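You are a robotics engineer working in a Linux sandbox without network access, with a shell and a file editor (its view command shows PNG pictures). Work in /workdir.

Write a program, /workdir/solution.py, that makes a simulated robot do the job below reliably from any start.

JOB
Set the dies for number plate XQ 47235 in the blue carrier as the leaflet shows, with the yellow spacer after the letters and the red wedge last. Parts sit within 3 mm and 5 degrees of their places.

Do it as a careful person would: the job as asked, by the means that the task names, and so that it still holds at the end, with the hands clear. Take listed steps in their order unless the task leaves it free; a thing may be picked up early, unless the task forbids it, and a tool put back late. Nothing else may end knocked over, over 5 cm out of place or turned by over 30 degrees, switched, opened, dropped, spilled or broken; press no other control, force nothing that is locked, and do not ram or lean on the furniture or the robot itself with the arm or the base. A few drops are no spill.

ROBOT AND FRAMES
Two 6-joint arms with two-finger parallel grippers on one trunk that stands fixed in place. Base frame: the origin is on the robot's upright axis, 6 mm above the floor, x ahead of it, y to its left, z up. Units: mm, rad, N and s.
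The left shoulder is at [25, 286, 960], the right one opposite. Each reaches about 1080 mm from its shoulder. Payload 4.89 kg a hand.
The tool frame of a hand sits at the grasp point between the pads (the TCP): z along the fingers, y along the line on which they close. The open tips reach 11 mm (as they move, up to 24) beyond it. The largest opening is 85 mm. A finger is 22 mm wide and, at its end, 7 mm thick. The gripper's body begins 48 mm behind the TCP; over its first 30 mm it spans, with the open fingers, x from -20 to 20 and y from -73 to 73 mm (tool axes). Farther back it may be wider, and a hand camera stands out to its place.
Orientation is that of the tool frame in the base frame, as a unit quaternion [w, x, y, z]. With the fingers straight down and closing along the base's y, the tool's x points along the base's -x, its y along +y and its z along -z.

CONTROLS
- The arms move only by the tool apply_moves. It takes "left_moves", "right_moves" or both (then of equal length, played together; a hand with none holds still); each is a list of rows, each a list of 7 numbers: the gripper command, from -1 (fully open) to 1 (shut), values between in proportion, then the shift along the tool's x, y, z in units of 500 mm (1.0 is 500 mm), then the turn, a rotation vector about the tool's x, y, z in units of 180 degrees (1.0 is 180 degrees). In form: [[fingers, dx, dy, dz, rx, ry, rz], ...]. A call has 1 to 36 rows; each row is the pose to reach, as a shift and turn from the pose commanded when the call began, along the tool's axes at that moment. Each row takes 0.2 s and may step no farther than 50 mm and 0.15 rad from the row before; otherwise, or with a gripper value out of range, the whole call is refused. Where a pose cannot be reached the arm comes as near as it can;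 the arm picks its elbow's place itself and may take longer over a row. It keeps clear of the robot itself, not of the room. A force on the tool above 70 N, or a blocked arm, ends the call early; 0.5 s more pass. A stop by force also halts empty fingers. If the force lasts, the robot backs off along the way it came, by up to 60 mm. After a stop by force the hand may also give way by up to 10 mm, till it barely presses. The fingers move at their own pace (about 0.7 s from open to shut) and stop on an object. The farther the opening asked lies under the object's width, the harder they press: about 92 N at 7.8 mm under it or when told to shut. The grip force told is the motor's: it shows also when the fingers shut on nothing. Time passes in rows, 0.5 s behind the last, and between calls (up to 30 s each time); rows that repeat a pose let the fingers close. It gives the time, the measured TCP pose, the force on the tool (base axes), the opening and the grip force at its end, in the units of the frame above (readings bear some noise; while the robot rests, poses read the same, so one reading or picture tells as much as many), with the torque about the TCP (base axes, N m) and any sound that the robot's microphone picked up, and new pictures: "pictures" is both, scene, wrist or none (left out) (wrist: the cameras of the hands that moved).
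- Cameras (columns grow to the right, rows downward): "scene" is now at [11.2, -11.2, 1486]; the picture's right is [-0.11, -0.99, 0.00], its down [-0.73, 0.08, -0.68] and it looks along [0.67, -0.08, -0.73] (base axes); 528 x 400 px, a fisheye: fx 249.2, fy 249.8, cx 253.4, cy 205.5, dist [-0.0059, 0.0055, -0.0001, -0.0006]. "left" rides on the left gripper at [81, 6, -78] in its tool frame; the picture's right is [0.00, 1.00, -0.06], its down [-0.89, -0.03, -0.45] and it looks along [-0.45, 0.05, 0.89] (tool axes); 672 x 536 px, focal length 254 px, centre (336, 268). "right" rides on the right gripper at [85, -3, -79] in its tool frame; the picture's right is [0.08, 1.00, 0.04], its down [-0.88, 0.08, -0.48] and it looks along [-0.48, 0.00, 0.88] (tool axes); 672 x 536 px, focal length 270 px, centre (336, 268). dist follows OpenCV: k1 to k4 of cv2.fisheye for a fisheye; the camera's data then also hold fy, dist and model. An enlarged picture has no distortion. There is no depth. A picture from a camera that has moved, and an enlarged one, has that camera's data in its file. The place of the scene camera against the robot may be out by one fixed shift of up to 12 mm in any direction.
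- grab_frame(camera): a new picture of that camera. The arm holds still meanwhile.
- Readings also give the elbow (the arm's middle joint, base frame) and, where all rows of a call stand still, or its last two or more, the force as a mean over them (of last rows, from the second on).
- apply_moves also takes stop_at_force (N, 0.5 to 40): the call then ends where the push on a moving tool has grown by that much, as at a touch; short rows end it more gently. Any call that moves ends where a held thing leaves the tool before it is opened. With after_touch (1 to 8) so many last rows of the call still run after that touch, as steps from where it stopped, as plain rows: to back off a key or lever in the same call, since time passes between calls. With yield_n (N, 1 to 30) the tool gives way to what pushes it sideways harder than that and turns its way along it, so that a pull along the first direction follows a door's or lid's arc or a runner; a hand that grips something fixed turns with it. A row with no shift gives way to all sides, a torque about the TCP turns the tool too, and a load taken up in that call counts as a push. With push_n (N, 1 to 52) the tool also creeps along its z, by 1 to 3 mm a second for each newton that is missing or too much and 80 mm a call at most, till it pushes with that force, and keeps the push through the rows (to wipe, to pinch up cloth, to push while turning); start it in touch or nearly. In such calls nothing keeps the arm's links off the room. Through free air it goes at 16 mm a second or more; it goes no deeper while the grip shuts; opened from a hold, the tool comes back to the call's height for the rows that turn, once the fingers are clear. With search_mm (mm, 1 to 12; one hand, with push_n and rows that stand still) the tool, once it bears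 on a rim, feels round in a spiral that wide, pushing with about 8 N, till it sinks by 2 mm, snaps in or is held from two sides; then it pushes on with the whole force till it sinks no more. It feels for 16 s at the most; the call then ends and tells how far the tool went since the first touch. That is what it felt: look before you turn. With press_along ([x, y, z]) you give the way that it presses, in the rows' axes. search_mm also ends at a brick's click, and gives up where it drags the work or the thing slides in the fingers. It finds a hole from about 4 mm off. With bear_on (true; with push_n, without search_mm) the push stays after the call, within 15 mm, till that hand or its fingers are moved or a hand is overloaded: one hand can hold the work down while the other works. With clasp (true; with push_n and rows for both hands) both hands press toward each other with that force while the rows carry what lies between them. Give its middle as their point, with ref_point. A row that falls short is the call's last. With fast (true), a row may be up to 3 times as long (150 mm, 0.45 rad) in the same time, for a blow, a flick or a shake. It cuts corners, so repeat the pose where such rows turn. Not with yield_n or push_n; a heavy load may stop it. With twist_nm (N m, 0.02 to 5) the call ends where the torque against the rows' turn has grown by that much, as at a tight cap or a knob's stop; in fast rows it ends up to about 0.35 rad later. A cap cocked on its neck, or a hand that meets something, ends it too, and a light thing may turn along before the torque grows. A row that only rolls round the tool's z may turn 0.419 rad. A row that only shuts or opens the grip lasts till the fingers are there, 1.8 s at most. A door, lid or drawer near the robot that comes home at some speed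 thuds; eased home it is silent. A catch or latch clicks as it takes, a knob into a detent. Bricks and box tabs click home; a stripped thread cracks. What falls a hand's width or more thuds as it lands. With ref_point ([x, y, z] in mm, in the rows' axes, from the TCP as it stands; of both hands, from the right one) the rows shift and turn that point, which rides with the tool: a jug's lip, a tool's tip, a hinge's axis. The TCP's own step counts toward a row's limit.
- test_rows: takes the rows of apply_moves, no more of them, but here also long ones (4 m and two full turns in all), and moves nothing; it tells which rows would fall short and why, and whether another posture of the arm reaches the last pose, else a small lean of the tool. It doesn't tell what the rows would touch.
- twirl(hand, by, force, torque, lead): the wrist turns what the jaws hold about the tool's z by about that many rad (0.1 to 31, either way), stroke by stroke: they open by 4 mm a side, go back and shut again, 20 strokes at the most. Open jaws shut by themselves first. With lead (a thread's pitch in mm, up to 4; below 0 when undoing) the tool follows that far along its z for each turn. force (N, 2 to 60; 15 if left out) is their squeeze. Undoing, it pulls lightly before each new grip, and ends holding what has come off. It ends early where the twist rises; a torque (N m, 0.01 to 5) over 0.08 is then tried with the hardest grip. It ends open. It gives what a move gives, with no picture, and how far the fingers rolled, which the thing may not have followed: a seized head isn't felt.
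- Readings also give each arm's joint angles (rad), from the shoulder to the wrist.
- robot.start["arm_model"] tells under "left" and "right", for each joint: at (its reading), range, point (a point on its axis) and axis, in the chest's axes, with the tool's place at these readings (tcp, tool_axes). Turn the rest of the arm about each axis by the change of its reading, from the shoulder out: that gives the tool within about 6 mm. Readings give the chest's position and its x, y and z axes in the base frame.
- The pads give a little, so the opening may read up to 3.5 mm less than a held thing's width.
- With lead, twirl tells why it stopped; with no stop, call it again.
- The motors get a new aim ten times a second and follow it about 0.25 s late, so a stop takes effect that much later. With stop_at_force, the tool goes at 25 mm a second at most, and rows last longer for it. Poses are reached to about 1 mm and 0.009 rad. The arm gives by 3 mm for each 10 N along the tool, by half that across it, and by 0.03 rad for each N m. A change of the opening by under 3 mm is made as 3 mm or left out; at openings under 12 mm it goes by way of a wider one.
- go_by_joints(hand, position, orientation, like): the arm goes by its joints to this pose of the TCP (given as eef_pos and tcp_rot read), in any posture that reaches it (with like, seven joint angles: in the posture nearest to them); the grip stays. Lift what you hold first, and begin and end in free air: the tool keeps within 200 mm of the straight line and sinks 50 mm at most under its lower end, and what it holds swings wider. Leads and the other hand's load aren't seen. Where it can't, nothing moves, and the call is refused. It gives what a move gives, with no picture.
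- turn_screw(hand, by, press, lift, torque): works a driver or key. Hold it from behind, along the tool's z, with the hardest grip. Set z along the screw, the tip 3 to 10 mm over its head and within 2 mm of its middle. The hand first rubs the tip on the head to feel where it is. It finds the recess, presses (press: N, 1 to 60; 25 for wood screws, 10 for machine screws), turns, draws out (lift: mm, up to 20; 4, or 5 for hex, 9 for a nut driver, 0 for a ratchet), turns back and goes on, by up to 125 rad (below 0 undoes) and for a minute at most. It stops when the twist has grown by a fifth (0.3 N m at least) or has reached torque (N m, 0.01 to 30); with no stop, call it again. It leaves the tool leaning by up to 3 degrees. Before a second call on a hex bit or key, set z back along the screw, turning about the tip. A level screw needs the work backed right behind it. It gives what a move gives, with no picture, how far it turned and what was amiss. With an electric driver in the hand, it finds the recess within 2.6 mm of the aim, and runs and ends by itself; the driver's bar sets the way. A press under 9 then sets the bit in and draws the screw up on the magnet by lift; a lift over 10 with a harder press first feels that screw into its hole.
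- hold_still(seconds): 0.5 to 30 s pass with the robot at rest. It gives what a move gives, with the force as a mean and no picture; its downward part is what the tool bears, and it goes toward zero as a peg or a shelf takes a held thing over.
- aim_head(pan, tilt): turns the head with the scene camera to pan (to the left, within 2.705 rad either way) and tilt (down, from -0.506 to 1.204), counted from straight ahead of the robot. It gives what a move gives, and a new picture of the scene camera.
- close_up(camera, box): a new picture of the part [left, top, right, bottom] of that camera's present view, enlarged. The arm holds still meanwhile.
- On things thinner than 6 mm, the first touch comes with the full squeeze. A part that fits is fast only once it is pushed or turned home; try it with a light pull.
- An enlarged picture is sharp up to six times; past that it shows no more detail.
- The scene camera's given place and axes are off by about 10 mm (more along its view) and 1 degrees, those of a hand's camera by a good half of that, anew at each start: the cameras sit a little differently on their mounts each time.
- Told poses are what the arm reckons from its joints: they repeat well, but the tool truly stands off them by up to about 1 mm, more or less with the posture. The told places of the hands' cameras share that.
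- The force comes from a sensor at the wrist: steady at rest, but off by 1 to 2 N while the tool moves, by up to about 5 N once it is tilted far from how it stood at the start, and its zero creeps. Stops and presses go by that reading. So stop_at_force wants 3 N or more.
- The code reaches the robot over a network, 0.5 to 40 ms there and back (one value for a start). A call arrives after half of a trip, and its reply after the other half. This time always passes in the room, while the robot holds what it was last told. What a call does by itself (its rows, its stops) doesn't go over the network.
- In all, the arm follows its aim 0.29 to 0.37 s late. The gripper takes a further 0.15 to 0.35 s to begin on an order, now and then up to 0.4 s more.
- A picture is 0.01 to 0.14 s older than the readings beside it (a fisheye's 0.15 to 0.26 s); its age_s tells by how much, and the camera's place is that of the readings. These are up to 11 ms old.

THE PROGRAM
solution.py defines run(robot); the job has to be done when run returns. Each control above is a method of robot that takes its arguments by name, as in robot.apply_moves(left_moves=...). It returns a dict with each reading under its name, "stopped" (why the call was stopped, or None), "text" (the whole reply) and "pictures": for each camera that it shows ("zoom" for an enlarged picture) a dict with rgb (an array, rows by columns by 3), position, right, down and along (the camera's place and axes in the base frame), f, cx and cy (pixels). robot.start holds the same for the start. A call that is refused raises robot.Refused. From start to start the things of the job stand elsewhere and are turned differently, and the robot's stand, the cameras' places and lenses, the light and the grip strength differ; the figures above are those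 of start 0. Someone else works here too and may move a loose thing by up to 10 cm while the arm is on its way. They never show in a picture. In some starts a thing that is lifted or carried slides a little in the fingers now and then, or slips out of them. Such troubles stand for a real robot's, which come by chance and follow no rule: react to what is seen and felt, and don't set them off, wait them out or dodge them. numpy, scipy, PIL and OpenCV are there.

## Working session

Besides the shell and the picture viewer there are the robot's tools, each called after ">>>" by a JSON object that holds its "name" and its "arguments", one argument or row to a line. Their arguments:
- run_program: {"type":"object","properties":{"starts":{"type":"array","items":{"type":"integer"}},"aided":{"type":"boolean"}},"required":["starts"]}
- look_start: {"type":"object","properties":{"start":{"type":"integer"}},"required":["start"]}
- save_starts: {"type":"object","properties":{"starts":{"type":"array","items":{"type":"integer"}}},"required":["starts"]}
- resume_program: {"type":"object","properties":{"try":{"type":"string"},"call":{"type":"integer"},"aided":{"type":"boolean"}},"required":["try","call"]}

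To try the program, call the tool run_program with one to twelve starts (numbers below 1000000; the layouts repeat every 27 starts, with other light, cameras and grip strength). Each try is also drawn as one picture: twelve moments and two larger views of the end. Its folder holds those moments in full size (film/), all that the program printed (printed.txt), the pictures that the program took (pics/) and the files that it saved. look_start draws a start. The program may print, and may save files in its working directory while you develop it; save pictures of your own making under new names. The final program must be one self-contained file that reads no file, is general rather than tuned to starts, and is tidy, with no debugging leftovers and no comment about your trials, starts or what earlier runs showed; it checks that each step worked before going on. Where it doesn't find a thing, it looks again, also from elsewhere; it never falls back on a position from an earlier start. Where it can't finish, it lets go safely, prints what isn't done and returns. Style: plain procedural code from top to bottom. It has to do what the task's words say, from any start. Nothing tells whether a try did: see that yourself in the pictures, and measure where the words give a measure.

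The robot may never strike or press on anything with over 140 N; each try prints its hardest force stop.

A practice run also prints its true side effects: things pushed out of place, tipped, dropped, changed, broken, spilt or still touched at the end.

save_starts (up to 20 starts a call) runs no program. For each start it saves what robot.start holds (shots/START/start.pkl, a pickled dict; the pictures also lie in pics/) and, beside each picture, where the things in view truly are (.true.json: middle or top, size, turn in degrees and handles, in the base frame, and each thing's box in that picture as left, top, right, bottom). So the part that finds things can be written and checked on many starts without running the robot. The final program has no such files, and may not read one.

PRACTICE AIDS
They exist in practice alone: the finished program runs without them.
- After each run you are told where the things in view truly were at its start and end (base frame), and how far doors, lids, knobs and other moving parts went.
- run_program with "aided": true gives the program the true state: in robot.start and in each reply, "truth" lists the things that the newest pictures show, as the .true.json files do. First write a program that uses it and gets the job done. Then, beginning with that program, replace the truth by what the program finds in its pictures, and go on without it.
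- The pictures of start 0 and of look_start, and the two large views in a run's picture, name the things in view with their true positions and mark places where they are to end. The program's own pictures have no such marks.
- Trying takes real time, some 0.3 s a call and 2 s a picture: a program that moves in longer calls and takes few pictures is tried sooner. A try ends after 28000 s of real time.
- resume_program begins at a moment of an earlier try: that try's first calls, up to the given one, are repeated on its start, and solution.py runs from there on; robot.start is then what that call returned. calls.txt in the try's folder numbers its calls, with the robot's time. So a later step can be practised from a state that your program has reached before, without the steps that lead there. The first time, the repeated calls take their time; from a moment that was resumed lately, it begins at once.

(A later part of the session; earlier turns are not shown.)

```bash
cd /workdir && cat dev/p2.py
```

```text
# ---------------------------------------------------------------- pictures

def camera_pose(picture):
    pose = frame(picture["position"])
    pose[:3, :3] = Rotation.from_matrix(np.column_stack([picture[k] for k in ("right", "down", "along")])).as_matrix()
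    return pose


def make_view(picture, hand, bias):
    told = camera_pose(picture)
    return {"hand": hand, "told": told, "pose": told @ frame(bias[:3], bias[3:]), "f": picture["f"],
            "centre": np.array([picture["cx"], picture["cy"]]), "rgb": np.asarray(picture["rgb"], np.float32)}


def project(view, points):
    seen = local(view["pose"], points)
    return seen[..., :2] / np.maximum(seen[..., 2:], 1) * view["f"] + view["centre"]


def in_picture(view, pixels):
    return ((pixels > 1) & (pixels < np.array(view["rgb"].shape[1::-1]) - 2)).all(-1)


def flatten(view, plane, half, grain):
    """The picture redrawn on a plane at grain mm a pixel (x to the right, y downward), and where it is valid."""
    x, y = np.meshgrid(*[np.arange(-round(h / grain), round(h / grain) + 1) * grain for h in half])
    pixels = project(view, placed(plane, np.dstack([x, y, 0 * x]))).astype(np.float32)
    shrink = grain * view["f"] / local(view["pose"], plane[:3, 3])[2]
    smooth = cv2.GaussianBlur(view["rgb"], (0, 0), max(0.4 * shrink, 0.3))
    return cv2.remap(smooth, pixels, None, cv2.INTER_LINEAR, borderMode=cv2.BORDER_REPLICATE), in_picture(view, pixels)


def flat_point(plane, image, pixel, grain):
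    """Where a pixel (column, row) of a flattened picture lies."""
    return placed(plane, [*((np.array(pixel) - (np.array(image.shape[1::-1]) - 1) / 2) * grain), 0])


def drawn(polygons, shape, grain, yaw=0.0, shift=(0, 0)):
    """Polygons (mm) filled with 1 on a ground of 0, laid out like a flattened picture."""
    fine = np.zeros((shape[0] * 4, shape[1] * 4), np.uint8)
    turn, middle = level((0, 0, 0), yaw)[:2, :2], (np.array(fine.shape[::-1]) - 1) / 2
    cv2.fillPoly(fine, [np.int32(np.round(((p @ turn.T + shift) / grain * 4 + middle) * 16)) for p in polygons], 255,
                 shift=4)
    return cv2.resize(fine, shape[1::-1], interpolation=cv2.INTER_AREA).astype(np.float32) / 255


def is_red(rgb):
    red, green, blue = np.moveaxis(rgb, -1, 0)
    return red - green - 0.75 * np.maximum(green - blue, 0) > 40


def correlation(first, second):
    first, second = first - first.mean(), second - second.mean()
    return (first * second).sum() / np.sqrt((first ** 2).sum() * (second ** 2).sum() + 1e-9)


# ---------------------------------------------------------------- fitting a shape to a picture

def wedge_edges(eye):
    """Where the wedge's red ends, and where it gets darker because a side shows below the top."""
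    shadows = wedge_shadows(eye)
    points, normals = map(np.vstack, zip(*[along(shadow, 1) for shadow in shadows]))
    outer = np.array([all(cv2.pointPolygonTest(np.float32(shadow[:, :2]), tuple(beside[:2]), False) < 0
                          for shadow in shadows) for beside in points + 0.5 * normals])
    points[:, :2] += (eye[:2] - points[:, :2]) * points[:, 2:] / eye[2]
    top, outward = along(rectangle((WIDTH / 2, LENGTH / 2)), 1)
    shaded = ((eye - top) * outward).sum(1) > 0.08 * eye[2]
    return np.vstack([points[outer], top[shaded]]), np.vstack([normals[outer], outward[shaded]])


def edges(name, eye):
    """A thing's edges as the eye sees them: points, normals, and +1 or -1 where it gets lighter or darker."""
    if name == "carrier":
        points, normals = along(rectangle(RIM), 2)
        wall = ((eye - points) * normals).sum(1) / eye[2] * POCKET_DEPTH
        distinct = (wall < 0.3) | (wall > 2.5)      # a wall that shows narrowly blurs with its top edge
        return points[distinct], normals[distinct], -np.ones(distinct.sum())
    if name in PLAIN:
        points, normals = along(rectangle(np.subtract(PLAIN[name][0], 0.2)), 1)
        return points, normals, -np.ones(len(points))
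    if name == "wedge":
        points, normals = wedge_edges(eye)
        return points, normals, -np.ones(len(points))
    points, normals = map(np.vstack, zip(*[along(loop, 1.2) for loop in outlines(name)]))
    if name != "spacer":
        points[((eye - points) * normals).sum(1) < 0, 2] = RELIEF
    face, outward = along(rectangle(FACE), 1.5)
    return np.vstack([points, face]), np.vstack([normals, outward]), np.r_[np.ones(len(points)), -np.ones(len(face))]


def trace(view, name, pose, size, span, boxes=()):
    """Look for each visible edge point within span mm of where the pose puts it."""
    eye = view["pose"][:3, 3]
    points, normals, polarity = edges(name, local(pose, eye) / size)
    world, outward = placed(pose, points * size), normals @ pose[:3, :3].T
    pixels = project(view, world)
    tangent = project(view, world + np.cross(outward, pose[:3, 2])) - pixels
    across = tangent[:, ::-1] * (1, -1) / (np.linalg.norm(tangent, axis=1, keepdims=True) + 1e-9)
    across *= np.sign(((project(view, world + outward) - pixels) * across).sum(1, keepdims=True))
    zoom = view["f"] / np.maximum(local(view["pose"], world)[:, 2], 1)
    steps = np.linspace(-span, span, 41)
    rays = pixels[:, None] + (steps * zoom[:, None])[..., None] * across[:, None]
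    visible = in_picture(view, rays).all(1) & ~hidden(world, eye, boxes)
    blur = max(1.5, 0.6 / np.median(zoom) / (steps[1] - steps[0]))
    red, green, blue = cv2.split(cv2.remap(view["rgb"], np.float32(rays), None, cv2.INTER_LINEAR))
    profiles = {"carrier": 1.5 * red - blue, "wedge": red - green}.get(name, green)
    contrast = gaussian_filter1d(profiles, blur, axis=1, order=1) * blur * 2.5 * polarity[:, None]
    peaks = contrast[:, 1:-1] >= np.maximum(contrast[:, :-2], contrast[:, 2:]).clip(12)
    rank = contrast + profiles * (name == "carrier")    # in glare the plate's edge is sharper, but the rim is lighter
    peak = np.where(peaks, rank[:, 1:-1], -np.inf).argmax(1) + 1
    before, best, after = (contrast[np.arange(len(peak)), peak + k] for k in (-1, 0, 1))
    found = visible & peaks.any(1)
    where = steps[peak] + (steps[1] - steps[0]) * 0.5 * (before - after) / np.minimum(before - 2 * best + after, -1e-6)
    return {"points": points[found], "pixels": (pixels + (where * zoom)[:, None] * across)[found],
            "across": (across / zoom[:, None])[found], "bloom": (polarity / zoom)[found], "visible": visible.sum()}


def misfit(view, match, pose, size):
    """How far (mm) each traced edge point lies from where the pose puts it."""
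    return ((project(view, placed(pose, match["points"] * size)) - match["pixels"]) * match["across"]).sum(1)


def softened(misfits, scale):
    """Residuals whose squares grow only slowly beyond the scale, so that stray edges count for little."""
    return np.sign(misfits) * scale * np.sqrt(np.log1p((misfits / scale) ** 2))


def fit(view, name, guess, size, slack, boxes=(), spans=(3, 1.5, 0.9)):
    """The pose near the guess that suits the picture best, and the share of the visible edges that lie there.

    Light may bloom over the edges, so a common widening is fitted along with the pose.
    """
    def changed(values):
        return guess @ frame(*np.split(values[:6] * slack, 2))

    def misfits(values, match):
        return misfit(view, match, changed(values), size) + 0.2 * values[6] * match["bloom"]

    def residuals(values, match, span):
        return np.r_[softened(misfits(values, match), span / 5), 0.3 * values]

    change = np.zeros(7)
    for span in spans:
        match = trace(view, name, changed(change), size, span, boxes)
        if len(match["points"]) < 25:
            return guess, 0.0
        change = least_squares(residuals, change, max_nfev=12, args=(match, span)).x
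    change[6] = np.clip(change[6], -2, 2)
    close = np.abs(misfits(change, match)) < np.maximum(0.6 * np.abs(match["bloom"]), 0.45)
    return changed(change), close.sum() / match["visible"]


def unshaded(image, valid):
    """The valid pixels, less the smooth fall of light across them."""
    y, x = np.array(np.nonzero(valid)) / len(valid)
    shading = np.column_stack([x ** 0, x, y, x * x, x * y, y * y])
    return image[valid] - shading @ np.linalg.lstsq(shading, image[valid], rcond=None)[0]


def wedge_likeness(view, pose, size):
    """The body's sides do not count: they may be dark, or hidden by a neighbour."""
    flat, valid = flatten(view, pose, (45, 55), 0.7)
    casts = rectangle((WIDTH / 2, LENGTH / 2)), *wedge_shadows(local(pose, view["pose"][:3, 3]) / size)
    top, body, handle = (drawn([cast[:, :2] * size], valid.shape, 0.7) for cast in casts)
    shape, red = np.maximum(top, handle), flat[..., 0] - flat[..., 1]
    full = 0.75 * np.median(red[shape > 0.5])
    valid &= (cv2.dilate(body + handle, np.ones((15, 15))) > 0) & (body < shape + 0.1)
    return correlation(np.clip(red, 0, full)[valid], shape[valid]) if valid.sum() > 3000 else 0.0


def likeness(view, name, pose, size):
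    """The correlation of the picture with what the part would look like at this pose."""
    if name == "wedge":
        return wedge_likeness(view, pose, size)
    eye = local(pose, view["pose"][:3, 3])
    flat, valid = flatten(view, pose, np.multiply(FACE, size) - 1, 0.5)
    heights = [0] if name == "spacer" else [0, RELIEF * size / 2, RELIEF * size]
    marks = [loop * size for loop in outlines(name)]
    dark = np.max([drawn(marks, valid.shape, 0.5, shift=-eye[:2] / eye[2] * h) for h in heights], axis=0)
    seen, dark = (cv2.GaussianBlur(image, (0, 0), 1.2) for image in (flat[..., 1], dark))
    return correlation(unshaded(seen, valid), -unshaded(dark, valid)) if valid.mean() > 0.8 else 0.0


def best_fit(view, name, guesses, size, slack, boxes=()):
    """Fit a part from each guess until one is beyond doubt; a later guess has to do clearly better.

    Gives the pose and its merit, which is 1 at the most. The wedge bears no sign, so its edges count for more.
    """
    best, bar = (guesses[0], 0.0), 0.0
    for guess in guesses:
        pose, share = fit(view, name, guess, size, slack, boxes)
        merit = min(likeness(view, name, pose, size), share + (0.15 if name == "wedge" else 0.3))
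        if merit + 0.3 * share > bar:
            best, bar = (pose, merit), merit + 0.3 * share + 0.02
        if merit > 0.85 and share > 0.9:
            break
    return best


# ---------------------------------------------------------------- finding things in a picture

def spot_carrier(view, plane, half, yaws, scales, size):
    """Search a level plane for the white rim. Gives the pose at which a rim of this size would look like that."""
    grain = 2.0
    flat, valid = flatten(view, plane, half, grain)
    ridges = np.minimum(cv2.morphologyEx(flat[..., 0], cv2.MORPH_TOPHAT, np.ones((9, 9))), 70) * valid
    best = (-np.inf,)
    for yaw, scale in product(yaws, scales):
        reach = np.abs(rectangle(RIM) @ level((0, 0, 0), yaw)[:2, :2].T).max(0) * scale + 12
        shape = tuple(2 * np.int32(reach[::-1] / grain) + 1)
        ring = drawn([rectangle(RIM) * scale, rectangle(POCKET) * scale], shape, grain, yaw)
        pattern = cv2.GaussianBlur(ring, (0, 0), 0.7) - cv2.GaussianBlur(ring, (0, 0), 3.5)
        _, score, _, corner = cv2.minMaxLoc(cv2.matchTemplate(ridges, pattern / ring.sum(), cv2.TM_CCORR))
        if score > best[0]:
            best = (score, np.add(corner, np.array(shape[::-1]) // 2), yaw, scale)
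    _, pixel, yaw, scale = best
    eye = view["pose"][:3, 3]
    return level(eye + (flat_point(plane, flat, pixel, grain) - eye) * size / scale, yaw_of(plane) + yaw)


def spot_signs(view, plane, half, size):
    """Search a level plane for dies and the spacer. Gives the likeliest places of each, as (name, guesses)."""
    grain, shape = 1.3, (49, 49)
    flat, valid = flatten(view, plane, np.add(half, 32), grain)
    grey = cv2.GaussianBlur(flat[..., 1], (0, 0), 0.7) - 128
    marks = {name: [loop * size for loop in outlines(name)] for name in (*SIGNS, "spacer")}
    scores, turns = ({name: np.zeros(np.subtract(grey.shape, 48), np.float32) for name in marks} for _ in range(2))
    for yaw in np.radians(np.arange(0, 360, 8)):
        face = drawn([rectangle(FACE) * size * 0.92], shape, grain, yaw)
        total, squares = (cv2.matchTemplate(image, face, cv2.TM_CCORR) for image in (grey, grey ** 2))
        spread = np.sqrt(np.maximum(squares - total ** 2 / face.sum(), 0) + 30 * face.sum())
        for name, loops in marks.items():
            light = -cv2.GaussianBlur(drawn(loops, shape, grain, yaw), (0, 0), 0.9)
            light -= (light * face).sum() / face.sum()
            score = cv2.matchTemplate(grey, light * face / np.sqrt((light ** 2 * face).sum()), cv2.TM_CCORR) / spread
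            turns[name][score > scores[name]] = yaw
            scores[name] = np.maximum(scores[name], score * valid[24:-24, 24:-24])
    spots = []
    for name, _ in product(marks, range(3)):
        _, score, _, pixel = cv2.minMaxLoc(scores[name])
        cv2.circle(scores[name], pixel, int(20 / grain), 0, -1)
        if score > 0.45:
            yaw = yaw_of(plane) + turns[name][pixel[::-1]]
            spots.append((name, [level(flat_point(plane, scores[name], pixel, grain), yaw)]))
    return spots


def spot_wedge(view, plane, half, size):
    """Search a level plane for red patches of the wedge's size. Gives them as spot_signs does."""
    flat, valid = flatten(view, plane, np.add(half, 80), 1.0)
    red = np.uint8(is_red(flat) & valid)
    _, _, stats, middles = cv2.connectedComponentsWithStats(red)
    spots = []
    for area, middle in zip(stats[1:, cv2.CC_STAT_AREA], middles[1:]):
        if 1000 < area < 7000:
            patch, guesses = cv2.getRectSubPix(np.float32(red), (161, 161), tuple(middle)), []
            centre = level(flat_point(plane, flat, middle, 1.0), yaw_of(plane))
            for yaw in np.radians(np.arange(0, 180, 5)):
                eye = local(centre @ level((0, 0, 0), yaw), view["pose"][:3, 3]) / size
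                shape = np.maximum(*[drawn([cast[:, :2] * size], (121, 121), 1.0, yaw) for cast in wedge_shadows(eye)])
                scores = cv2.matchTemplate(patch - 0.5, shape, cv2.TM_CCORR)
                _, score, _, pixel = cv2.minMaxLoc(scores)
                guesses.append((-score, yaw, level(flat_point(centre, scores, pixel, 1.0), yaw_of(plane) + yaw)))
            spots.append(("wedge", [guess[2] for guess in sorted(guesses)[:4]]))
    return spots


def fit_lying(view, name, guesses, size, boxes=()):
    """As best_fit, for a part that lies free: it is taken as level unless it clearly slopes."""
    pose, merit = best_fit(view, name, guesses, size, LOOSE, boxes)
    flat, flat_merit = best_fit(view, name, [levelled(guess) for guess in (pose, *guesses)], size, LEVEL, boxes)
    slight = slope_of(pose) < np.linalg.norm(local(view["pose"], pose[:3, 3])) / 2300
    return (flat, flat_merit) if slight or flat_merit > merit else (pose, merit)


def find_parts(view, plane, half, size):
    """The parts that lie face up, by name. Of two readings of one spot the better counts.

    The plane is that of the parts' tops in the pan. What seems to be sunk in the bench is nearer than it looks.
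    """
    spots = spot_signs(view, plane, half, size) + spot_wedge(view, plane, half, size)
    fits = [(name, *fit_lying(view, name, guesses, size)) for name, guesses in spots]
    found = {}
    for name, pose, merit in sorted(fits, key=lambda result: -result[2]):
        alone = all(np.linalg.norm(other[:2, 3] - pose[:2, 3]) > 18 for other in found.values())
        height, ray = pose[2, 3] - plane[2, 3], view["pose"][:3, 3] - pose[:3, 3]
        if merit > 0.87 and alone and -35 < height < 50:
            found.setdefault(name, frame(ray / ray[2] * max(-PAN_FLOOR - height, 0)) @ pose)
    return found


# ---------------------------------------------------------------- finding a part that has tumbled

def edge_maps(view, layers, half, bins):
    """For each direction in which the picture may get darker: where on each layer it does so, at 2 mm a cell."""
    maps = []
    for layer in layers:
        flat, valid = flatten(view, layer, (half, half), 1.0)
        grey = cv2.GaussianBlur(flat[..., 1], (0, 0), 0.7)
        strength, angle = cv2.cartToPolar(-cv2.Sobel(grey, -1, 1, 0), -cv2.Sobel(grey, -1, 0, 1))
        strength, angle = np.uint8(np.minimum(strength / 8, 15) * valid), np.int16(angle / (2 * np.pi) * bins)
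        maps.append([cv2.dilate(strength * ((angle - k + 2) % bins < 4), np.ones((3, 3)))[::2, ::2]
                     for k in range(bins)])
    return np.stack(maps, axis=1)


def spot_faces(views, plane, size, boxes):
    """Search the free space over a plane for a light face that all views show. Gives (name, pose), the best first."""
    half, margin, bins, cell = 136, np.array([18, 18, 12]), 32, np.array([2.0, 2.0, 3.0])
    heights = np.arange(-50, 80, cell[2])
    maps = [edge_maps(view, [raised(plane, height) for height in heights], half, bins) for view in views]
    eyes = [local(plane, view["pose"][:3, 3]) for view in views]
    sides = np.arange(-half, half + 1, cell[0])[margin[0]:-margin[0]]
    middles = np.stack(np.meshgrid(heights[margin[2]:-margin[2]], sides, sides, indexing="ij")[::-1], axis=-1)
    free = np.all([(np.abs(local(np.linalg.inv(plane) @ pose, middles)) > reach + 6).any(-1)
                   for pose, reach in boxes], axis=0)
    leans = [(x, y, 0) for x, y in product(np.arange(-3, 4) * 0.27, repeat=2) if np.hypot(x, y) < 0.87]
    spots = []
    for (name, (reach, _)), lean, yaw in product(PLAIN.items(), leans, np.arange(16) * np.pi / 16):
        face = frame(turn=lean) @ level((0, 0, reach[2] * size), yaw)
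        outline = placed(face, np.c_[rectangle(reach) * size, np.zeros(4)])
        score = np.zeros(free.shape, np.uint16)
        for start, side in zip(outline, np.roll(outline, -1, axis=0) - outline):
            seen = [side - eye * side[2] / eye[2] for eye in eyes]
            evidence = sum(layers[round(np.arctan2(-x, y) / (2 * np.pi) * bins)]
                           for layers, (x, y, _) in zip(maps, seen))
            for share in (0.12, 0.37, 0.63, 0.88):
                x, y, z = np.int32(np.round((start + side * share) / cell)) + margin
                score += evidence[z:z + len(free), y:y + len(sides), x:x + len(sides)]
        best = np.unravel_index((score * free).argmax(), free.shape)
        spots.append((int(score[best]), name, plane @ frame(middles[best]) @ face))
    return [spot[1:] for spot in sorted(spots, key=lambda spot: -spot[0])]


def fit_face(views, name, pose, size, boxes):
    """The pose of a plain face that suits all views best, and the share of its edges that were found there."""
    def residuals(values, matches, span):
        trial = pose @ frame(values[:3], values[3:] / 20)
        misfits = [misfit(view, match, trial, size) for view, match in zip(views, matches)]
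        return np.r_[softened(np.concatenate(misfits), span / 3), 0.1 * values]

    for span in (3.5, 2, 1.2):
        matches = [trace(view, name, pose, size, span, boxes) for view in views]
        change = least_squares(residuals, np.zeros(6), max_nfev=10, args=(matches, span)).x
        pose = pose @ frame(change[:3], change[3:] / 20)
    return pose, np.mean([len(match["points"]) for match in matches]) / len(edges(name, None)[0])


def plain(view, pose, half):
    """Whether a face shows no sign."""
    flat, valid = flatten(view, pose, np.subtract(half[:2], 2.5), 0.7)
    return valid.all() and unshaded(flat[..., 1], valid).std() < 0.06 * flat[..., 1].mean()


def find_tumbled_die(views, plane, size, boxes):
    """The pose of a die or spacer that lies anyhow among the boxes, but for the side that its sign is on; or None."""
    spots = spot_faces(views, plane, size, boxes)[:25]
    fits = [(name, *fit_face(views, name, face, size, boxes)) for name, face in spots]
    for name, face, share in sorted(fits, key=lambda result: -result[2]):
        reach, turn = PLAIN[name]
        if slope_of(face) < 0.1:
            face = levelled(face)
        pose = turned(face @ frame((0, 0, (HEIGHT / 2 - reach[2]) * size)), turn, size)
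        if share > 0.72 and clearance(part_boxes("spacer", pose, size), boxes) > -8:
            return pose
    return None


def find_tumbled_wedge(views, plane, size):
    """The pose at which the wedge just fills its red patch in all views, or None."""
    normals, distances = [], []
    for view in views:
        flat, valid = flatten(view, plane, (150, 150), 0.5)
        red = np.uint8(is_red(flat) & valid)
        patches = cv2.findContours(red, cv2.RETR_EXTERNAL, cv2.CHAIN_APPROX_SIMPLE)[0]
        patches = [patch for patch in patches if cv2.contourArea(patch) > 2000]
        if not patches:
            return None
        eye = view["pose"][:3, 3]
        hull = np.array([flat_point(plane, flat, pixel, 0.5) for pixel in max(patches, key=cv2.contourArea)[:, 0]])
        for angle in np.arange(36) * np.pi / 18:
            extreme = hull[(hull @ (np.cos(angle), np.sin(angle), 0)).argmax()]
            normal = np.cross((-np.sin(angle), np.cos(angle), 0), eye - extreme)
            normals.append(normal / np.linalg.norm(normal))
            distances.append(normals[-1] @ eye)
    normals, points = np.array(normals), np.vstack(wedge_corners()) * size
    solver = np.linalg.pinv(normals)

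    def gaps(pose):
        return distances - (normals @ placed(pose, points).T).max(1)

    def centred(turn):
        return np.r_[solver @ gaps(frame(turn=turn)), turn]

    def residuals(values):
        return softened(gaps(frame(values[:3], values[3:])), 1.0)

    guesses = sorted(map(centred, Rotation.random(3000, random_state=0).as_rotvec()),
                     key=lambda values: np.linalg.norm(residuals(values)))
    results = [least_squares(residuals, guess, x_scale="jac") for guess in guesses[:20]]
    best = min(results, key=lambda result: result.cost)
    return frame(best.x[:3], best.x[3:]) if np.median(np.abs(best.fun)) < 0.7 else None
```

```bash
cd /workdir && cat dev/p3.py dev/p4.py
```

```text
# ---------------------------------------------------------------- the arms

def tool_pose(job, hand):
    w, x, y, z = job["reading"][hand + "_tcp_rot"]
    return frame(job["reading"][hand + "_eef_pos"], Rotation.from_quat((x, y, z, w)).as_rotvec())


def posture(job, hand, pose):
    """For a pose of the tool: the reach that the arm has to spare, the arm's heading and the wrist's roll."""
    fingers = pose[:3, 2]
    wrist = pose[:3, 3] - TOOL * fingers - job["shoulder"][hand]
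    heading = np.arctan2(wrist[1], wrist[0]) + SIDE[hand] * np.arcsin(min(WRIST_OFFSET / np.hypot(*wrist[:2]), 1))
    across = np.array([-np.sin(heading), np.cos(heading), 0])
    link = np.cross(fingers, across)
    link /= np.linalg.norm(link)
    stretch = np.linalg.norm(np.cross(wrist - WRIST_LINK * link, across))
    return ARM - stretch, heading, np.arctan2(np.cross(pose[:3, 0], link) @ fingers, -link @ pose[:3, 0])


def reachable(job, hand, pose):
    spare, _, roll = posture(job, hand, pose)
    return 12 < spare < 550 and abs(roll) < MAX_ROLL


def posed(attitude):
    """The tool's pose for x, y, z, yaw, and the fingers' lean along the two yawed axes."""
    x, y, z, yaw, forward, sideways = attitude
    return level((x, y, z), yaw) @ frame(turn=(sideways, -forward, 0)) @ DOWN


def attitude_of(job, hand, pose):
    """The inverse of posed, with the yaw on the turn that the wrist can take."""
    x, y, z, w = Rotation.from_matrix((pose @ DOWN)[:3, :3]).as_quat()
    _, heading, roll = posture(job, hand, pose)
    yaw = heading - roll + wrapped(2 * np.arctan2(z, w) - heading + roll)
    lean = offset(level(pose[:3, 3], yaw), pose @ DOWN)[1]
    return np.r_[pose[:3, 3], yaw, -lean[1], lean[0]]


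def drawn_in(job, hand, pose, spare):
    """The pose, shifted towards the shoulder as far as it takes for the arm to have this much reach to spare."""
    for _ in range(2):
        left_over, heading, _ = posture(job, hand, pose)
        pose = frame(np.array([np.cos(heading), np.sin(heading), 0]) * min(left_over - spare, 0)) @ pose
    return pose


def path(job, hand, origin, goal, step):
    """Poses that lead the tool to the goal: straight, except where the arm would come near its full stretch."""
    start, end = (attitude_of(job, hand, pose) for pose in (origin, goal))
    first, last = (min(posture(job, hand, pose)[0], 20) for pose in (origin, goal))
    way = end - start
    count = int(np.ceil(max(np.linalg.norm(way[:3]) / step, (abs(way[3]) + np.linalg.norm(way[4:])) / 0.14, 1)))
    while True:
        poses = [drawn_in(job, hand, posed(start + way * share), first + (last - first) * share)
                 for share in np.linspace(0, 1, count + 1)]
        if np.linalg.norm(np.diff(np.array(poses)[:, :3, 3], axis=0), axis=1).max() < 48:
            return poses[1:]
        count += 1


def play(job, hand, poses, **options):
    """One call of rows through the poses. Tells whether it ran to its end.

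    Rows count from the commanded pose. The robot does not tell it, so it is kept in job["aim"].
    """
    fingers = float(np.clip(1 - 2 * job["opening"][hand] / MAX_OPENING, -1, 1))
    steps = [offset(job["aim"][hand], pose) for pose in poses]
    rows = [[fingers, *(shift / 500).tolist(), *(turn / np.pi).tolist()] for shift, turn in steps]
    job["reading"] = job["robot"].apply_moves(**{hand + "_moves": rows}, **options)
    job["aim"][hand] = tool_pose(job, hand) if job["reading"]["stopped"] else poses[-1]
    return not job["reading"]["stopped"]


def move(job, hand, goal, step=45.0):
    """Drive the tool to the goal through free air, where the measured pose can correct the kept aim."""
    for _ in range(6):
        poses = (path(job, hand, job["aim"][hand], goal, step) + [goal])[:20]
        if not play(job, hand, poses):
            raise Trouble(f"the {hand} hand did not get through: {job['reading']['stopped']}")
        shift, turn = offset(poses[-1], tool_pose(job, hand))
        arrived = np.linalg.norm(shift) < 2.5 and np.linalg.norm(turn) < 0.025
        trust = 0.3 if arrived else 1.0
        job["aim"][hand] = poses[-1] @ frame(trust * shift, trust * turn)
        if arrived and poses[-1] is goal:
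            return
    raise Trouble(f"the {hand} hand does not reach {np.round(goal[:3, 3])}")


def feel(job, hand, goal, force, step=2.5):
    """Drive the tool slowly to the goal, stopping at a touch. Gives the way that is left."""
    poses = path(job, hand, job["aim"][hand], goal, step)
    for first in range(0, len(poses), 30):
        if not play(job, hand, poses[first:first + 30], stop_at_force=force):
            break
    return np.linalg.norm(goal[:3, 3] - tool_pose(job, hand)[:3, 3])


def set_fingers(job, hand, opening):
    job["opening"][hand] = opening
    play(job, hand, [job["aim"][hand]] * 6)


def finger_reach(opening):
    """How far the finger tips reach beyond the TCP; they swing on links."""
    return np.sqrt(57 ** 2 - (opening / 2 - 6) ** 2) - 32.7


def hand_boxes(pose, opening):
    """The fingers, the gripper's body and, last, the camera."""
    tip, inner = finger_reach(opening), opening / 2
    boxes = []
    for half_width, thickness, low, high in ((FINGER_HALF_WIDTH, 7, 8, 0), (FINGER_HALF_WIDTH, 11, 18, 8),
                                             (13.5, 17, 30, 18), (20, 32, 80, 30)):
        boxes += [box(pose @ frame((0, side * (inner + thickness / 2), 0)), (half_width, thickness / 2),
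                      tip - low, tip - high) for side in (1, -1)]
    return boxes + [box(pose, (20, 45), -78, -48), box(pose, (40, 45), -280, -78),
                    box(pose @ frame((80, 0, 0)), (35, 35), -125, -60)]


def rise(job, hand, height):
    """Go straight up till the TCP is at least this high."""
    if job["aim"][hand][2, 3] < height - 3:
        move(job, hand, drawn_in(job, hand, raised(job["aim"][hand], height - job["aim"][hand][2, 3]), 12))


def park(job, hand):
    goal = posed((*(job["shoulder"][hand] + (450, 0, 90)), 0, 0, 0))
    if np.linalg.norm(goal[:3, 3] - job["aim"][hand][:3, 3]) > 10:
        rise(job, hand, job["carrier"][2, 3] + 70)
        move(job, hand, goal)


def take_turn(job, hand):
    """Clear the bench of the other hand, and bring this one above everything that lies there."""
    park(job, "right" if hand == "left" else "left")
    rise(job, hand, job["carrier"][2, 3] + 55)


# ---------------------------------------------------------------- looking

def look(job, hand, points):
    """An enlarged picture by the hand's camera that takes in these points, with what the hand hides of it."""
    first = job["robot"].start["pictures"][hand]
    whole = make_view(first, hand, np.zeros(6))
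    whole["pose"] = tool_pose(job, hand) @ job["mount"][hand] @ frame(*np.split(job["bias"][hand], 2))
    limits = np.array(first["rgb"].shape[1::-1])
    pixels = np.clip(project(whole, points), 0, limits)
    sides = limits * max((np.ptp(pixels, axis=0) / limits).max(), 1 / 6)
    corner = np.clip((pixels.min(0) + pixels.max(0) - sides) / 2, 0, limits - sides)
    reply = job["robot"].close_up(camera=hand, box=[int(v) for v in (*corner, *(corner + sides))])
    view = make_view(reply["pictures"]["zoom"], hand, job["bias"][hand])
    view["hand boxes"] = hand_boxes(tool_pose(job, hand), job["reading"][hand + "_gripper_width"])[:-1]
    return view


def viewpoint(job, hand, target, distance, yaw, lean):
    """A pose from which the camera sees the target past the fingers. The hand leans out as far as it has to."""
    outward = (target - job["shoulder"][hand])[:2]
    sight = job["mount"][hand][:3, 3] + distance * np.array([-np.sin(0.17), 0, np.cos(0.17)])
    for extra in np.arange(0, 0.9, 0.08):
        forward, sideways = lean + extra * outward / np.linalg.norm(outward)
        pose = frame(target, (sideways, -forward, 0)) @ level((0, 0, 0), yaw) @ DOWN @ frame(-sight)
        if reachable(job, hand, pose) and clearance(hand_boxes(pose, MAX_OPENING), obstacles(job)) > 10:
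            return pose
    raise Trouble(f"the {hand} hand cannot look at {np.round(target)}")


def look_at(job, hand, plane, half, distance, yaw=0.0, lean=(0.0, 0.0)):
    """Bring the camera over a rectangle of a level plane and take its picture."""
    take_turn(job, hand)
    move(job, hand, viewpoint(job, hand, plane[:3, 3], distance, yaw_of(plane) + np.pi / 2 + yaw, np.array(lean)))
    return look(job, hand, corners(box(plane, half, 0, 0)))


def nearer_hand(pose):
    return "left" if pose[1, 3] > 0 else "right"


def backdrop(job):
    """The space behind the pan, where the leaflet stands."""
    return box(job["pan"] @ frame((0, job["pan half"][1] + 245, 0)), (job["pan half"][0] - 30, 200), 0, 300)


def obstacles(job, without=None):
    """Boxes for all that is known to lie on the bench."""
    size, carrier, half = job["size"], job["carrier"], job["pan half"]
    boxes = [backdrop(job), box(job["pan"], (900, 400), -50, -PAN_FLOOR), box(job["pan"], half, -PAN_FLOOR, 0),
             *wall_boxes(job["pan"], half - 7, half, 0, PAN_RIM),
             box(carrier, np.multiply(PLATE, size), -CARRIER_HEIGHT * size, -POCKET_DEPTH * size),
             *wall_boxes(carrier, np.multiply(POCKET, size), np.multiply(RIM, size), -POCKET_DEPTH * size, 0)]
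    return boxes + boxes_of_parts(job, without)


def screens(job, view, name):
    """What may hide some of a part. The carrier's rim mirrors all that is low in the pocket."""
    return (view["hand boxes"] + boxes_of_parts(job, name)
            + [box(job["carrier"], np.multiply(RIM, job["size"]), -POCKET_DEPTH, 7)])


def boxes_of_parts(job, without=None):
    return [solid for name, pose in job["parts"].items() if name != without
            for solid in part_boxes(name, pose, job["size"])]


# ---------------------------------------------------------------- finding the carrier, the pan and the parts

def see_carrier(job, view, guess, reach, turn):
    """Find the rim within reach mm and turn rad of the guess. Gives its pose, or None."""
    size, boxes = job["size"], view["hand boxes"]
    spotted = spot_carrier(view, guess, np.add((175, 70), reach) + (0, 150 * np.sin(turn)),
                           np.arange(-turn, turn + 0.01, 0.03), size * np.arange(0.875, 1.13, 0.025), size)
    pose, share = fit(view, "carrier", spotted, size, (5, 5, 10, 0.005, 0.005, 0.1), boxes, (5, 3, 1.5))
    return pose if share > 0.4 else None


def search_carrier(job):
    """Look for the carrier from above, wherever it may stand."""
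    for aside in (0, 200, -200, 100, -100):
        plane = job["carrier"] @ frame((aside, 0, 0))
        hand = "left" if aside <= 0 else "right"
        pose = see_carrier(job, look_at(job, hand, plane, (380, 220), 400), plane, (220, 110), 0.6)
        if pose is not None:
            job["carrier"] = levelled(pose)
            return
    raise Trouble("the carrier is not to be seen")


def true_cameras(job):
    """Solve for the carrier's pose, its size and the errors of the cameras' given places, from views all round.

    The two arms may differ a little in where they reckon things to be. Tells whether the views agree.
    """
    views, matches, pose = [], [], job["carrier"]
    for hand, (aside, distance, yaw, lean) in product(SIDE, (
            (0, 380, 0, (0, 0)), (0, 210, 1.5, (0, -0.55)), (-100, 170, 0, (0, 0)),
            (0, 210, 0, (0.55, 0)), (100, 170, 0, (0, 0)), (0, 210, -1.5, (0, 0.55)))):
        views.append(look_at(job, hand, job["carrier"] @ frame((aside, 0, 0)), (180, 60), distance, yaw, lean))
        pose = see_carrier(job, views[-1], levelled(pose), 40, 0.09)
        if pose is None:
            return False
        matches.append(trace(views[-1], "carrier", pose, job["size"], 1.5, views[-1]["hand boxes"]))

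    def adopt(values):
        job["carrier"], job["size"] = level(values[:3], values[3]), values[4]
        job["bias"] = dict(zip(SIDE, np.split(values[8:], 2)))
        for view in views:
            hand = view["hand"]
            view["pose"] = frame(SIDE[hand] * values[5:8]) @ view["told"] @ frame(*np.split(job["bias"][hand], 2))

    def residuals(values, scale):
        adopt(values)
        misfits = [misfit(view, match, job["carrier"], job["size"]) for view, match in zip(views, matches)]
        return np.r_[softened(np.concatenate(misfits), scale), values[5:] * np.repeat((3, 0.1, 50, 0.1, 50), 3)]

    before = np.hstack([job["carrier"][:3, 3], yaw_of(job["carrier"]), job["size"], np.zeros(3), *job["bias"].values()])
    values = before
    for scale, span in ((5, None), (1.5, 2.5), (1, 1.5), (1, 1.5)):
        values = least_squares(residuals, values, x_scale="jac", max_nfev=25, args=(scale,)).x
        adopt(values)
        if span:
            matches = [trace(view, "carrier", job["carrier"], job["size"], span, view["hand boxes"]) for view in views]
    shares = np.reshape([len(match["points"]) / max(match["visible"], 1) for match in matches], (2, -1))
    if shares.mean(1).min() < 0.75:
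        adopt(before)
        return False
    return True


def measure_pan(job, views):
    """The pan is the grey patch round the carrier on the wooden bench."""
    grain, half = 2.0, (560, 240)
    plane = job["carrier"] @ frame((0, 30, PAN_RIM / 2 - CARRIER_HEIGHT * job["size"]))
    warmth, count = 0, 0
    for view in views:
        flat, valid = flatten(view, plane, half, grain)
        valid &= flat.max(2) > 45
        warmth, count = warmth + valid * (flat[..., 0] - flat[..., 2]) / (flat.sum(2) + 30), count + valid
    warmth = warmth / np.maximum(count, 1)
    grey = np.uint8((count > 0) & (warmth < np.median(warmth[60:-60, 100:-100]) + 0.06))
    grey = cv2.morphologyEx(cv2.medianBlur(grey, 5), cv2.MORPH_OPEN, np.ones((15, 15)))
    labels = cv2.connectedComponents(grey)[1]
    patch = np.uint8(labels == np.bincount(labels[60:-60, 100:-100].ravel())[1:].argmax() + 1)
    cv2.fillPoly(patch, cv2.findContours(patch, cv2.RETR_EXTERNAL, cv2.CHAIN_APPROX_SIMPLE)[0], 1)
    patch = cv2.morphologyEx(patch, cv2.MORPH_OPEN, np.ones((45, 45)))
    middle, sides, angle = cv2.minAreaRect(cv2.findNonZero(patch))
    quarters = round(angle / 90)
    job["pan half"] = (np.roll(sides, quarters) + 1) * grain / 2
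    job["pan"] = raised(level(flat_point(plane, patch, middle, grain),
                              yaw_of(plane) + np.radians(angle - 90 * quarters)), -PAN_RIM / 2)


def part_plane(job, position):
    """The level plane of the tops of the parts in the pan, at this position."""
    height = job["carrier"][2, 3] + (HEIGHT - CARRIER_HEIGHT) * job["size"]
    return level((*position[:2], height), yaw_of(job["carrier"]))


def scan(job, position, half, distance, lean=(0.0, 0.0)):
    """Look at a patch of the bench and note the parts that lie face up in it."""
    plane = part_plane(job, position)
    view = look_at(job, nearer_hand(plane), plane, np.add(half, 20), distance, 0.0, lean)
    for name, pose in find_parts(view, plane, half, job["size"]).items():
        if name not in job["set"]:
            job["parts"][name] = pose
    return view


def survey(job):
    """True up both cameras, and find the carrier, the pan and the parts."""
    for _ in range(4):
        search_carrier(job)
        if true_cameras(job):
            break
    else:
        raise Trouble("the views of the carrier do not agree")
    views = [scan(job, placed(job["carrier"], (u, 35, 0)), (150, 185), 380) for u in (405, 135, -135, -405)]
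    measure_pan(job, views)


def find_sign(job, name, pose):
    """A tumbled die can fill its place in four ways. A look at its nearer broad face tells in which, if any."""
    size = job["size"]
    ways = sorted((turned(pose, turn, size) for turn in np.pi * np.eye(4, 3)), key=lambda way: way[:3, 2] @ (1, 0, -2))
    face, normal = ways[0], ways[0][:3, 2]
    view = look_at(job, nearer_hand(face), level(face[:3, 3], yaw_of(job["carrier"])), (50, 50), 230, 0.0,
                   -0.8 * normal[:2])
    scores = [max(likeness(view, name, way @ frame((x, y, 0)), size) for x, y in product((-1.2, 0, 1.2), repeat=2))
              for way in ways[:2]]
    well_lit = normal[2] > 0.7
    if max(scores) > (0.85 if well_lit else 0.45):
        return ways[np.argmax(scores)]
    return ways[2] if not well_lit or plain(view, face, np.multiply(FACE, size)) else None


def search_part(job, name, hints):
    """Look for a part near each hinted position, then all over the bench: from above first, then from aslant."""
    job["parts"].pop(name, None)
    patches = placed(job["pan"], list(product(range(-450, 451, 180), (-110, 90), (0,))))
    for position in [*hints, *sorted(patches, key=lambda patch: np.linalg.norm(patch - hints[0]))]:
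        views = []
        for lean in ((0, 0), (0.55, 0), (0, 0.5), (0, -0.5)):
            views.append(scan(job, position, (130, 130), 300, lean))
            if name in job["parts"]:
                return
        plane = part_plane(job, position)
        if name == "wedge":
            pose = find_tumbled_wedge(views, plane, job["size"])
        else:
            pose = find_tumbled_die(views, plane, job["size"], obstacles(job))
            pose = None if pose is None else find_sign(job, name, pose)
        if pose is not None:
            job["parts"][name] = pose
            return
    raise Trouble(f"{name} is not to be found")


# ---------------------------------------------------------------- choosing a grip

def slot(job, name):
    """Where a part belongs."""
    place = (ORDER.index(name) - 4) * PITCH, 0, HEIGHT - POCKET_DEPTH
    return job["carrier"] @ frame(np.multiply(place, job["size"]))


def lowest(job, name, pose):
    return min(corners(solid)[:, 2].min() for solid in part_boxes(name, pose, job["size"]))


def carried(job, pose):
    """A part's pose, lifted to the height at which it is carried."""
    return raised(pose, job["carrier"][2, 3] + CARRY - lowest(job, "spacer", pose))


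def hovering(tool, height):
    """The tool, drawn up from a part without moving along the line on which the fingers close."""
    up = np.array([0, 0, 1]) - tool[2, 1] * tool[:3, 1]
    return frame(height * up / max(up[2], 0.5)) @ tool


def make_grips(job, quarters, settings, skews=(0,)):
    """Ways to hold a part, by its ends for even quarters.

    A setting is the fingers' tilt round the part's middle, and how far their tips stay beside and short of it.
    """
    grips = []
    for hand, quarter, skew, (tilt, aside, short), margin in product(SIDE, quarters, skews, settings, (6.5, 3.5)):
        width = (LENGTH, WIDTH)[quarter % 2] * job["size"]
        tool = (level((0, 0, -HEIGHT / 2 * job["size"]), quarter * np.pi / 2 + skew) @ frame(turn=(0, -tilt, 0))
                @ frame((aside, 0, short + finger_reach(width))) @ DOWN)
        kind = (hand, quarter, tilt)
        grips.append({"hand": hand, "tool": tool, "width": width, "opening": width + 2 * margin, "kind": kind,
                      "risk": 40 * abs(skew) + (abs(aside) + short) / 3 - margin / 2 + 2 * job["failed"].count(kind)})
    return grips


def setting_grips(job, name):
    """The grips with which a hand can put a part in its slot: by its ends, with the finger tips over the rim."""
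    over_middle = (POCKET_DEPTH - HEIGHT / 2) * job["size"] + 2.2
    settings = [(tilt, 0, (over_middle + FINGER_HALF_WIDTH * abs(np.sin(tilt))) / np.cos(tilt))
                for tilt in np.radians((0, -8, 8, -15, 15, -22))]
    return [grip for grip in make_grips(job, (0, 2), settings) if slot_for(job, name, grip) is not None]


def shifting_grips(job, skews=(0,), asides=(0,)):
    """Grips from all round a part, deep and shallow."""
    grips = []
    for quarters, across in (((0, 2), WIDTH), ((1, 3), LENGTH)):
        half, settings = np.array([across, HEIGHT]) / 2 * job["size"], []
        for tilt, aside in product(np.radians(np.arange(-180, 180, 10)), asides):
            start, way = aside * np.array([np.cos(tilt), np.sin(tilt)]), np.array([-np.sin(tilt), np.cos(tilt)])
            surface = ((half - np.sign(way) * start) / (np.abs(way) + 1e-9)).min()
            settings += [(tilt, aside, surface - bite) for bite in (14, 10, 5 + 2 * abs(np.sin(2 * tilt)))]
        grips += make_grips(job, quarters, settings, skews)
    return grips


def from_above(grip, pose):
    tool = pose @ grip["tool"]
    return tool[2, 2] < -0.42 and abs(tool[2, 1]) < 0.72


def in_reach(job, grip, pose):
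    hand, tool = grip["hand"], pose @ grip["tool"]
    return (from_above(grip, pose) and reachable(job, hand, tool) and reachable(job, hand, hovering(tool, HOVER))
            and reachable(job, hand, carried(job, pose) @ grip["tool"]))


def room(grip, pose, boxes):
    return clearance(hand_boxes(pose @ grip["tool"], grip["opening"]), boxes)


def usable(job, grips, pose, boxes, gap=1.5):
    """Those grips that reach a part at this pose and keep this gap to the boxes, the safest first."""
    def risk(grip):
        tool = pose @ grip["tool"]
        return (grip["risk"] + 7 * slope_of(tool @ DOWN) - 2 * min(room(grip, pose, boxes), 3)
                - min(posture(job, grip["hand"], tool)[0], 100) / 100)

    return sorted((grip for grip in grips if in_reach(job, grip, pose) and room(grip, pose, boxes) > gap), key=risk)


def sighting(job, grip, place):
    """Where the tool holds a part so that its camera sees the slot in front of the part."""
    tool = carried(job, place) @ grip["tool"]
    return frame(-32 * np.sign(tool[:3, 0] @ place[:3, 0]) * place[:3, 0]) @ tool


def slot_for(job, name, grip):
    """The part's pose in its slot, if the hand can bring it there with this grip."""
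    poses = [slot(job, name) @ level((0, 0, 0), turn) for turn in ((0, np.pi) if name in EITHER_WAY else (0,))]
    poses = [pose for pose in poses
             if in_reach(job, grip, pose) and reachable(job, grip["hand"], sighting(job, grip, pose))]
    return min(poses, key=lambda pose: abs(posture(job, grip["hand"], pose @ grip["tool"])[2]), default=None)


def lie(job, name, roll):
    """The pose of a part that is rolled about its length and rests on the plane z = 0."""
    pose = frame((0, 0, 0), (0, roll, 0)) @ frame((0, 0, HEIGHT / 2 * job["size"]))
    return raised(pose, -lowest(job, name, pose))


def clears_floor(grip, lying):
    return from_above(grip, lying) and room(grip, lying, [box(np.eye(4), (500, 500), -50, 0)]) > 1.5


def free_spots(job, near, boxes):
    """Frames on the pan's floor at which a part can lie with room all round, the nearest first."""
    half, spots = np.array([WIDTH, LENGTH]) / 2 * job["size"] + 9, []
    for u, v, turn in product(*[np.arange(36 - side, side - 35, 20) for side in job["pan half"]], range(4)):
        spot = job["pan"] @ level((u, v, 0), turn * np.pi / 4)
        if clearance([box(spot, half, 3, 30)], boxes) > 1:
            spots += [spot, spot @ level((0, 0, 0), np.pi)]
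    return sorted(spots, key=lambda spot: np.linalg.norm(spot[:2, 3] - near[:2, 3]))


def can_set_down(job, grip, pose, rest, boxes):
    """Whether the hand can take a part from the pose to the rest, keeping clear of the leaflet on its way."""
    if not in_reach(job, grip, rest) or room(grip, rest, boxes) < 1.5:
        return False
    way = path(job, grip["hand"], *(carried(job, part) @ grip["tool"] for part in (pose, rest)), 45)
    return all(clearance(hand_boxes(tool, grip["width"]), [backdrop(job)]) > 0 for tool in way)


def can_take_up(job, grips, rest, boxes):
    """Whether one of the grips will serve for a part that is set down at about this rest."""
    strays = [level(rest[:3, 3] + (8, 0, 0), turn) @ frame(-rest[:3, 3]) @ rest for turn in (-0.1, 0.1)]
    return any(all(in_reach(job, grip, pose) for pose in strays) and room(grip, rest, boxes) > 3.5 for grip in grips)


def plan_shift(job, name, grips, boxes):
    """One of the grips and a pose on the pan to bring the part to, or None.

    The part is laid face up; failing that on a side, or face down, at a spot from where it can be turned on.
    """
    pose, spots = job["parts"][name], free_spots(job, slot(job, name), boxes)
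    onward = sorted(setting_grips(job, name), key=lambda grip: grip["risk"])[:4]
    for rolls in ((0,), (np.pi / 2, -np.pi / 2), () if name == "wedge" else (np.pi,)):
        lies = [lie(job, name, roll) for roll in rolls]
        for grip, lying in product(grips, lies):
            if clears_floor(grip, lying):
                for rest in (spot @ lying for spot in spots):
                    if can_set_down(job, grip, pose, rest, boxes) and can_take_up(job, onward, rest, boxes):
                        return grip, rest
        onward = [grip for grip in shifting_grips(job) if any(clears_floor(grip, lying) for lying in lies)]
    return None


def plan(job, name):
    """The next move of a part, as a grip and a pose on the pan; no pose where it can go straight to its slot.

    A part that is hemmed in is taken off its middle, and at need with the fingers brushing its neighbours.
    """
    pose, boxes = job["parts"][name], obstacles(job, name)
    for grip in usable(job, setting_grips(job, name), pose, boxes):
        return grip, None
    skews = (0, 0.16, -0.16) if abs(pose[2, 2]) > 0.995 else (0,)
    for asides, gap in (((0,), 1.5), ((8, -8), 1.5), ((0, 8, -8), -2.5)):
        shift = plan_shift(job, name, usable(job, shifting_grips(job, skews, asides), pose, boxes, gap), boxes)
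        if shift is not None:
            return shift
    raise Trouble(f"no grip takes {name} from where it lies")
```

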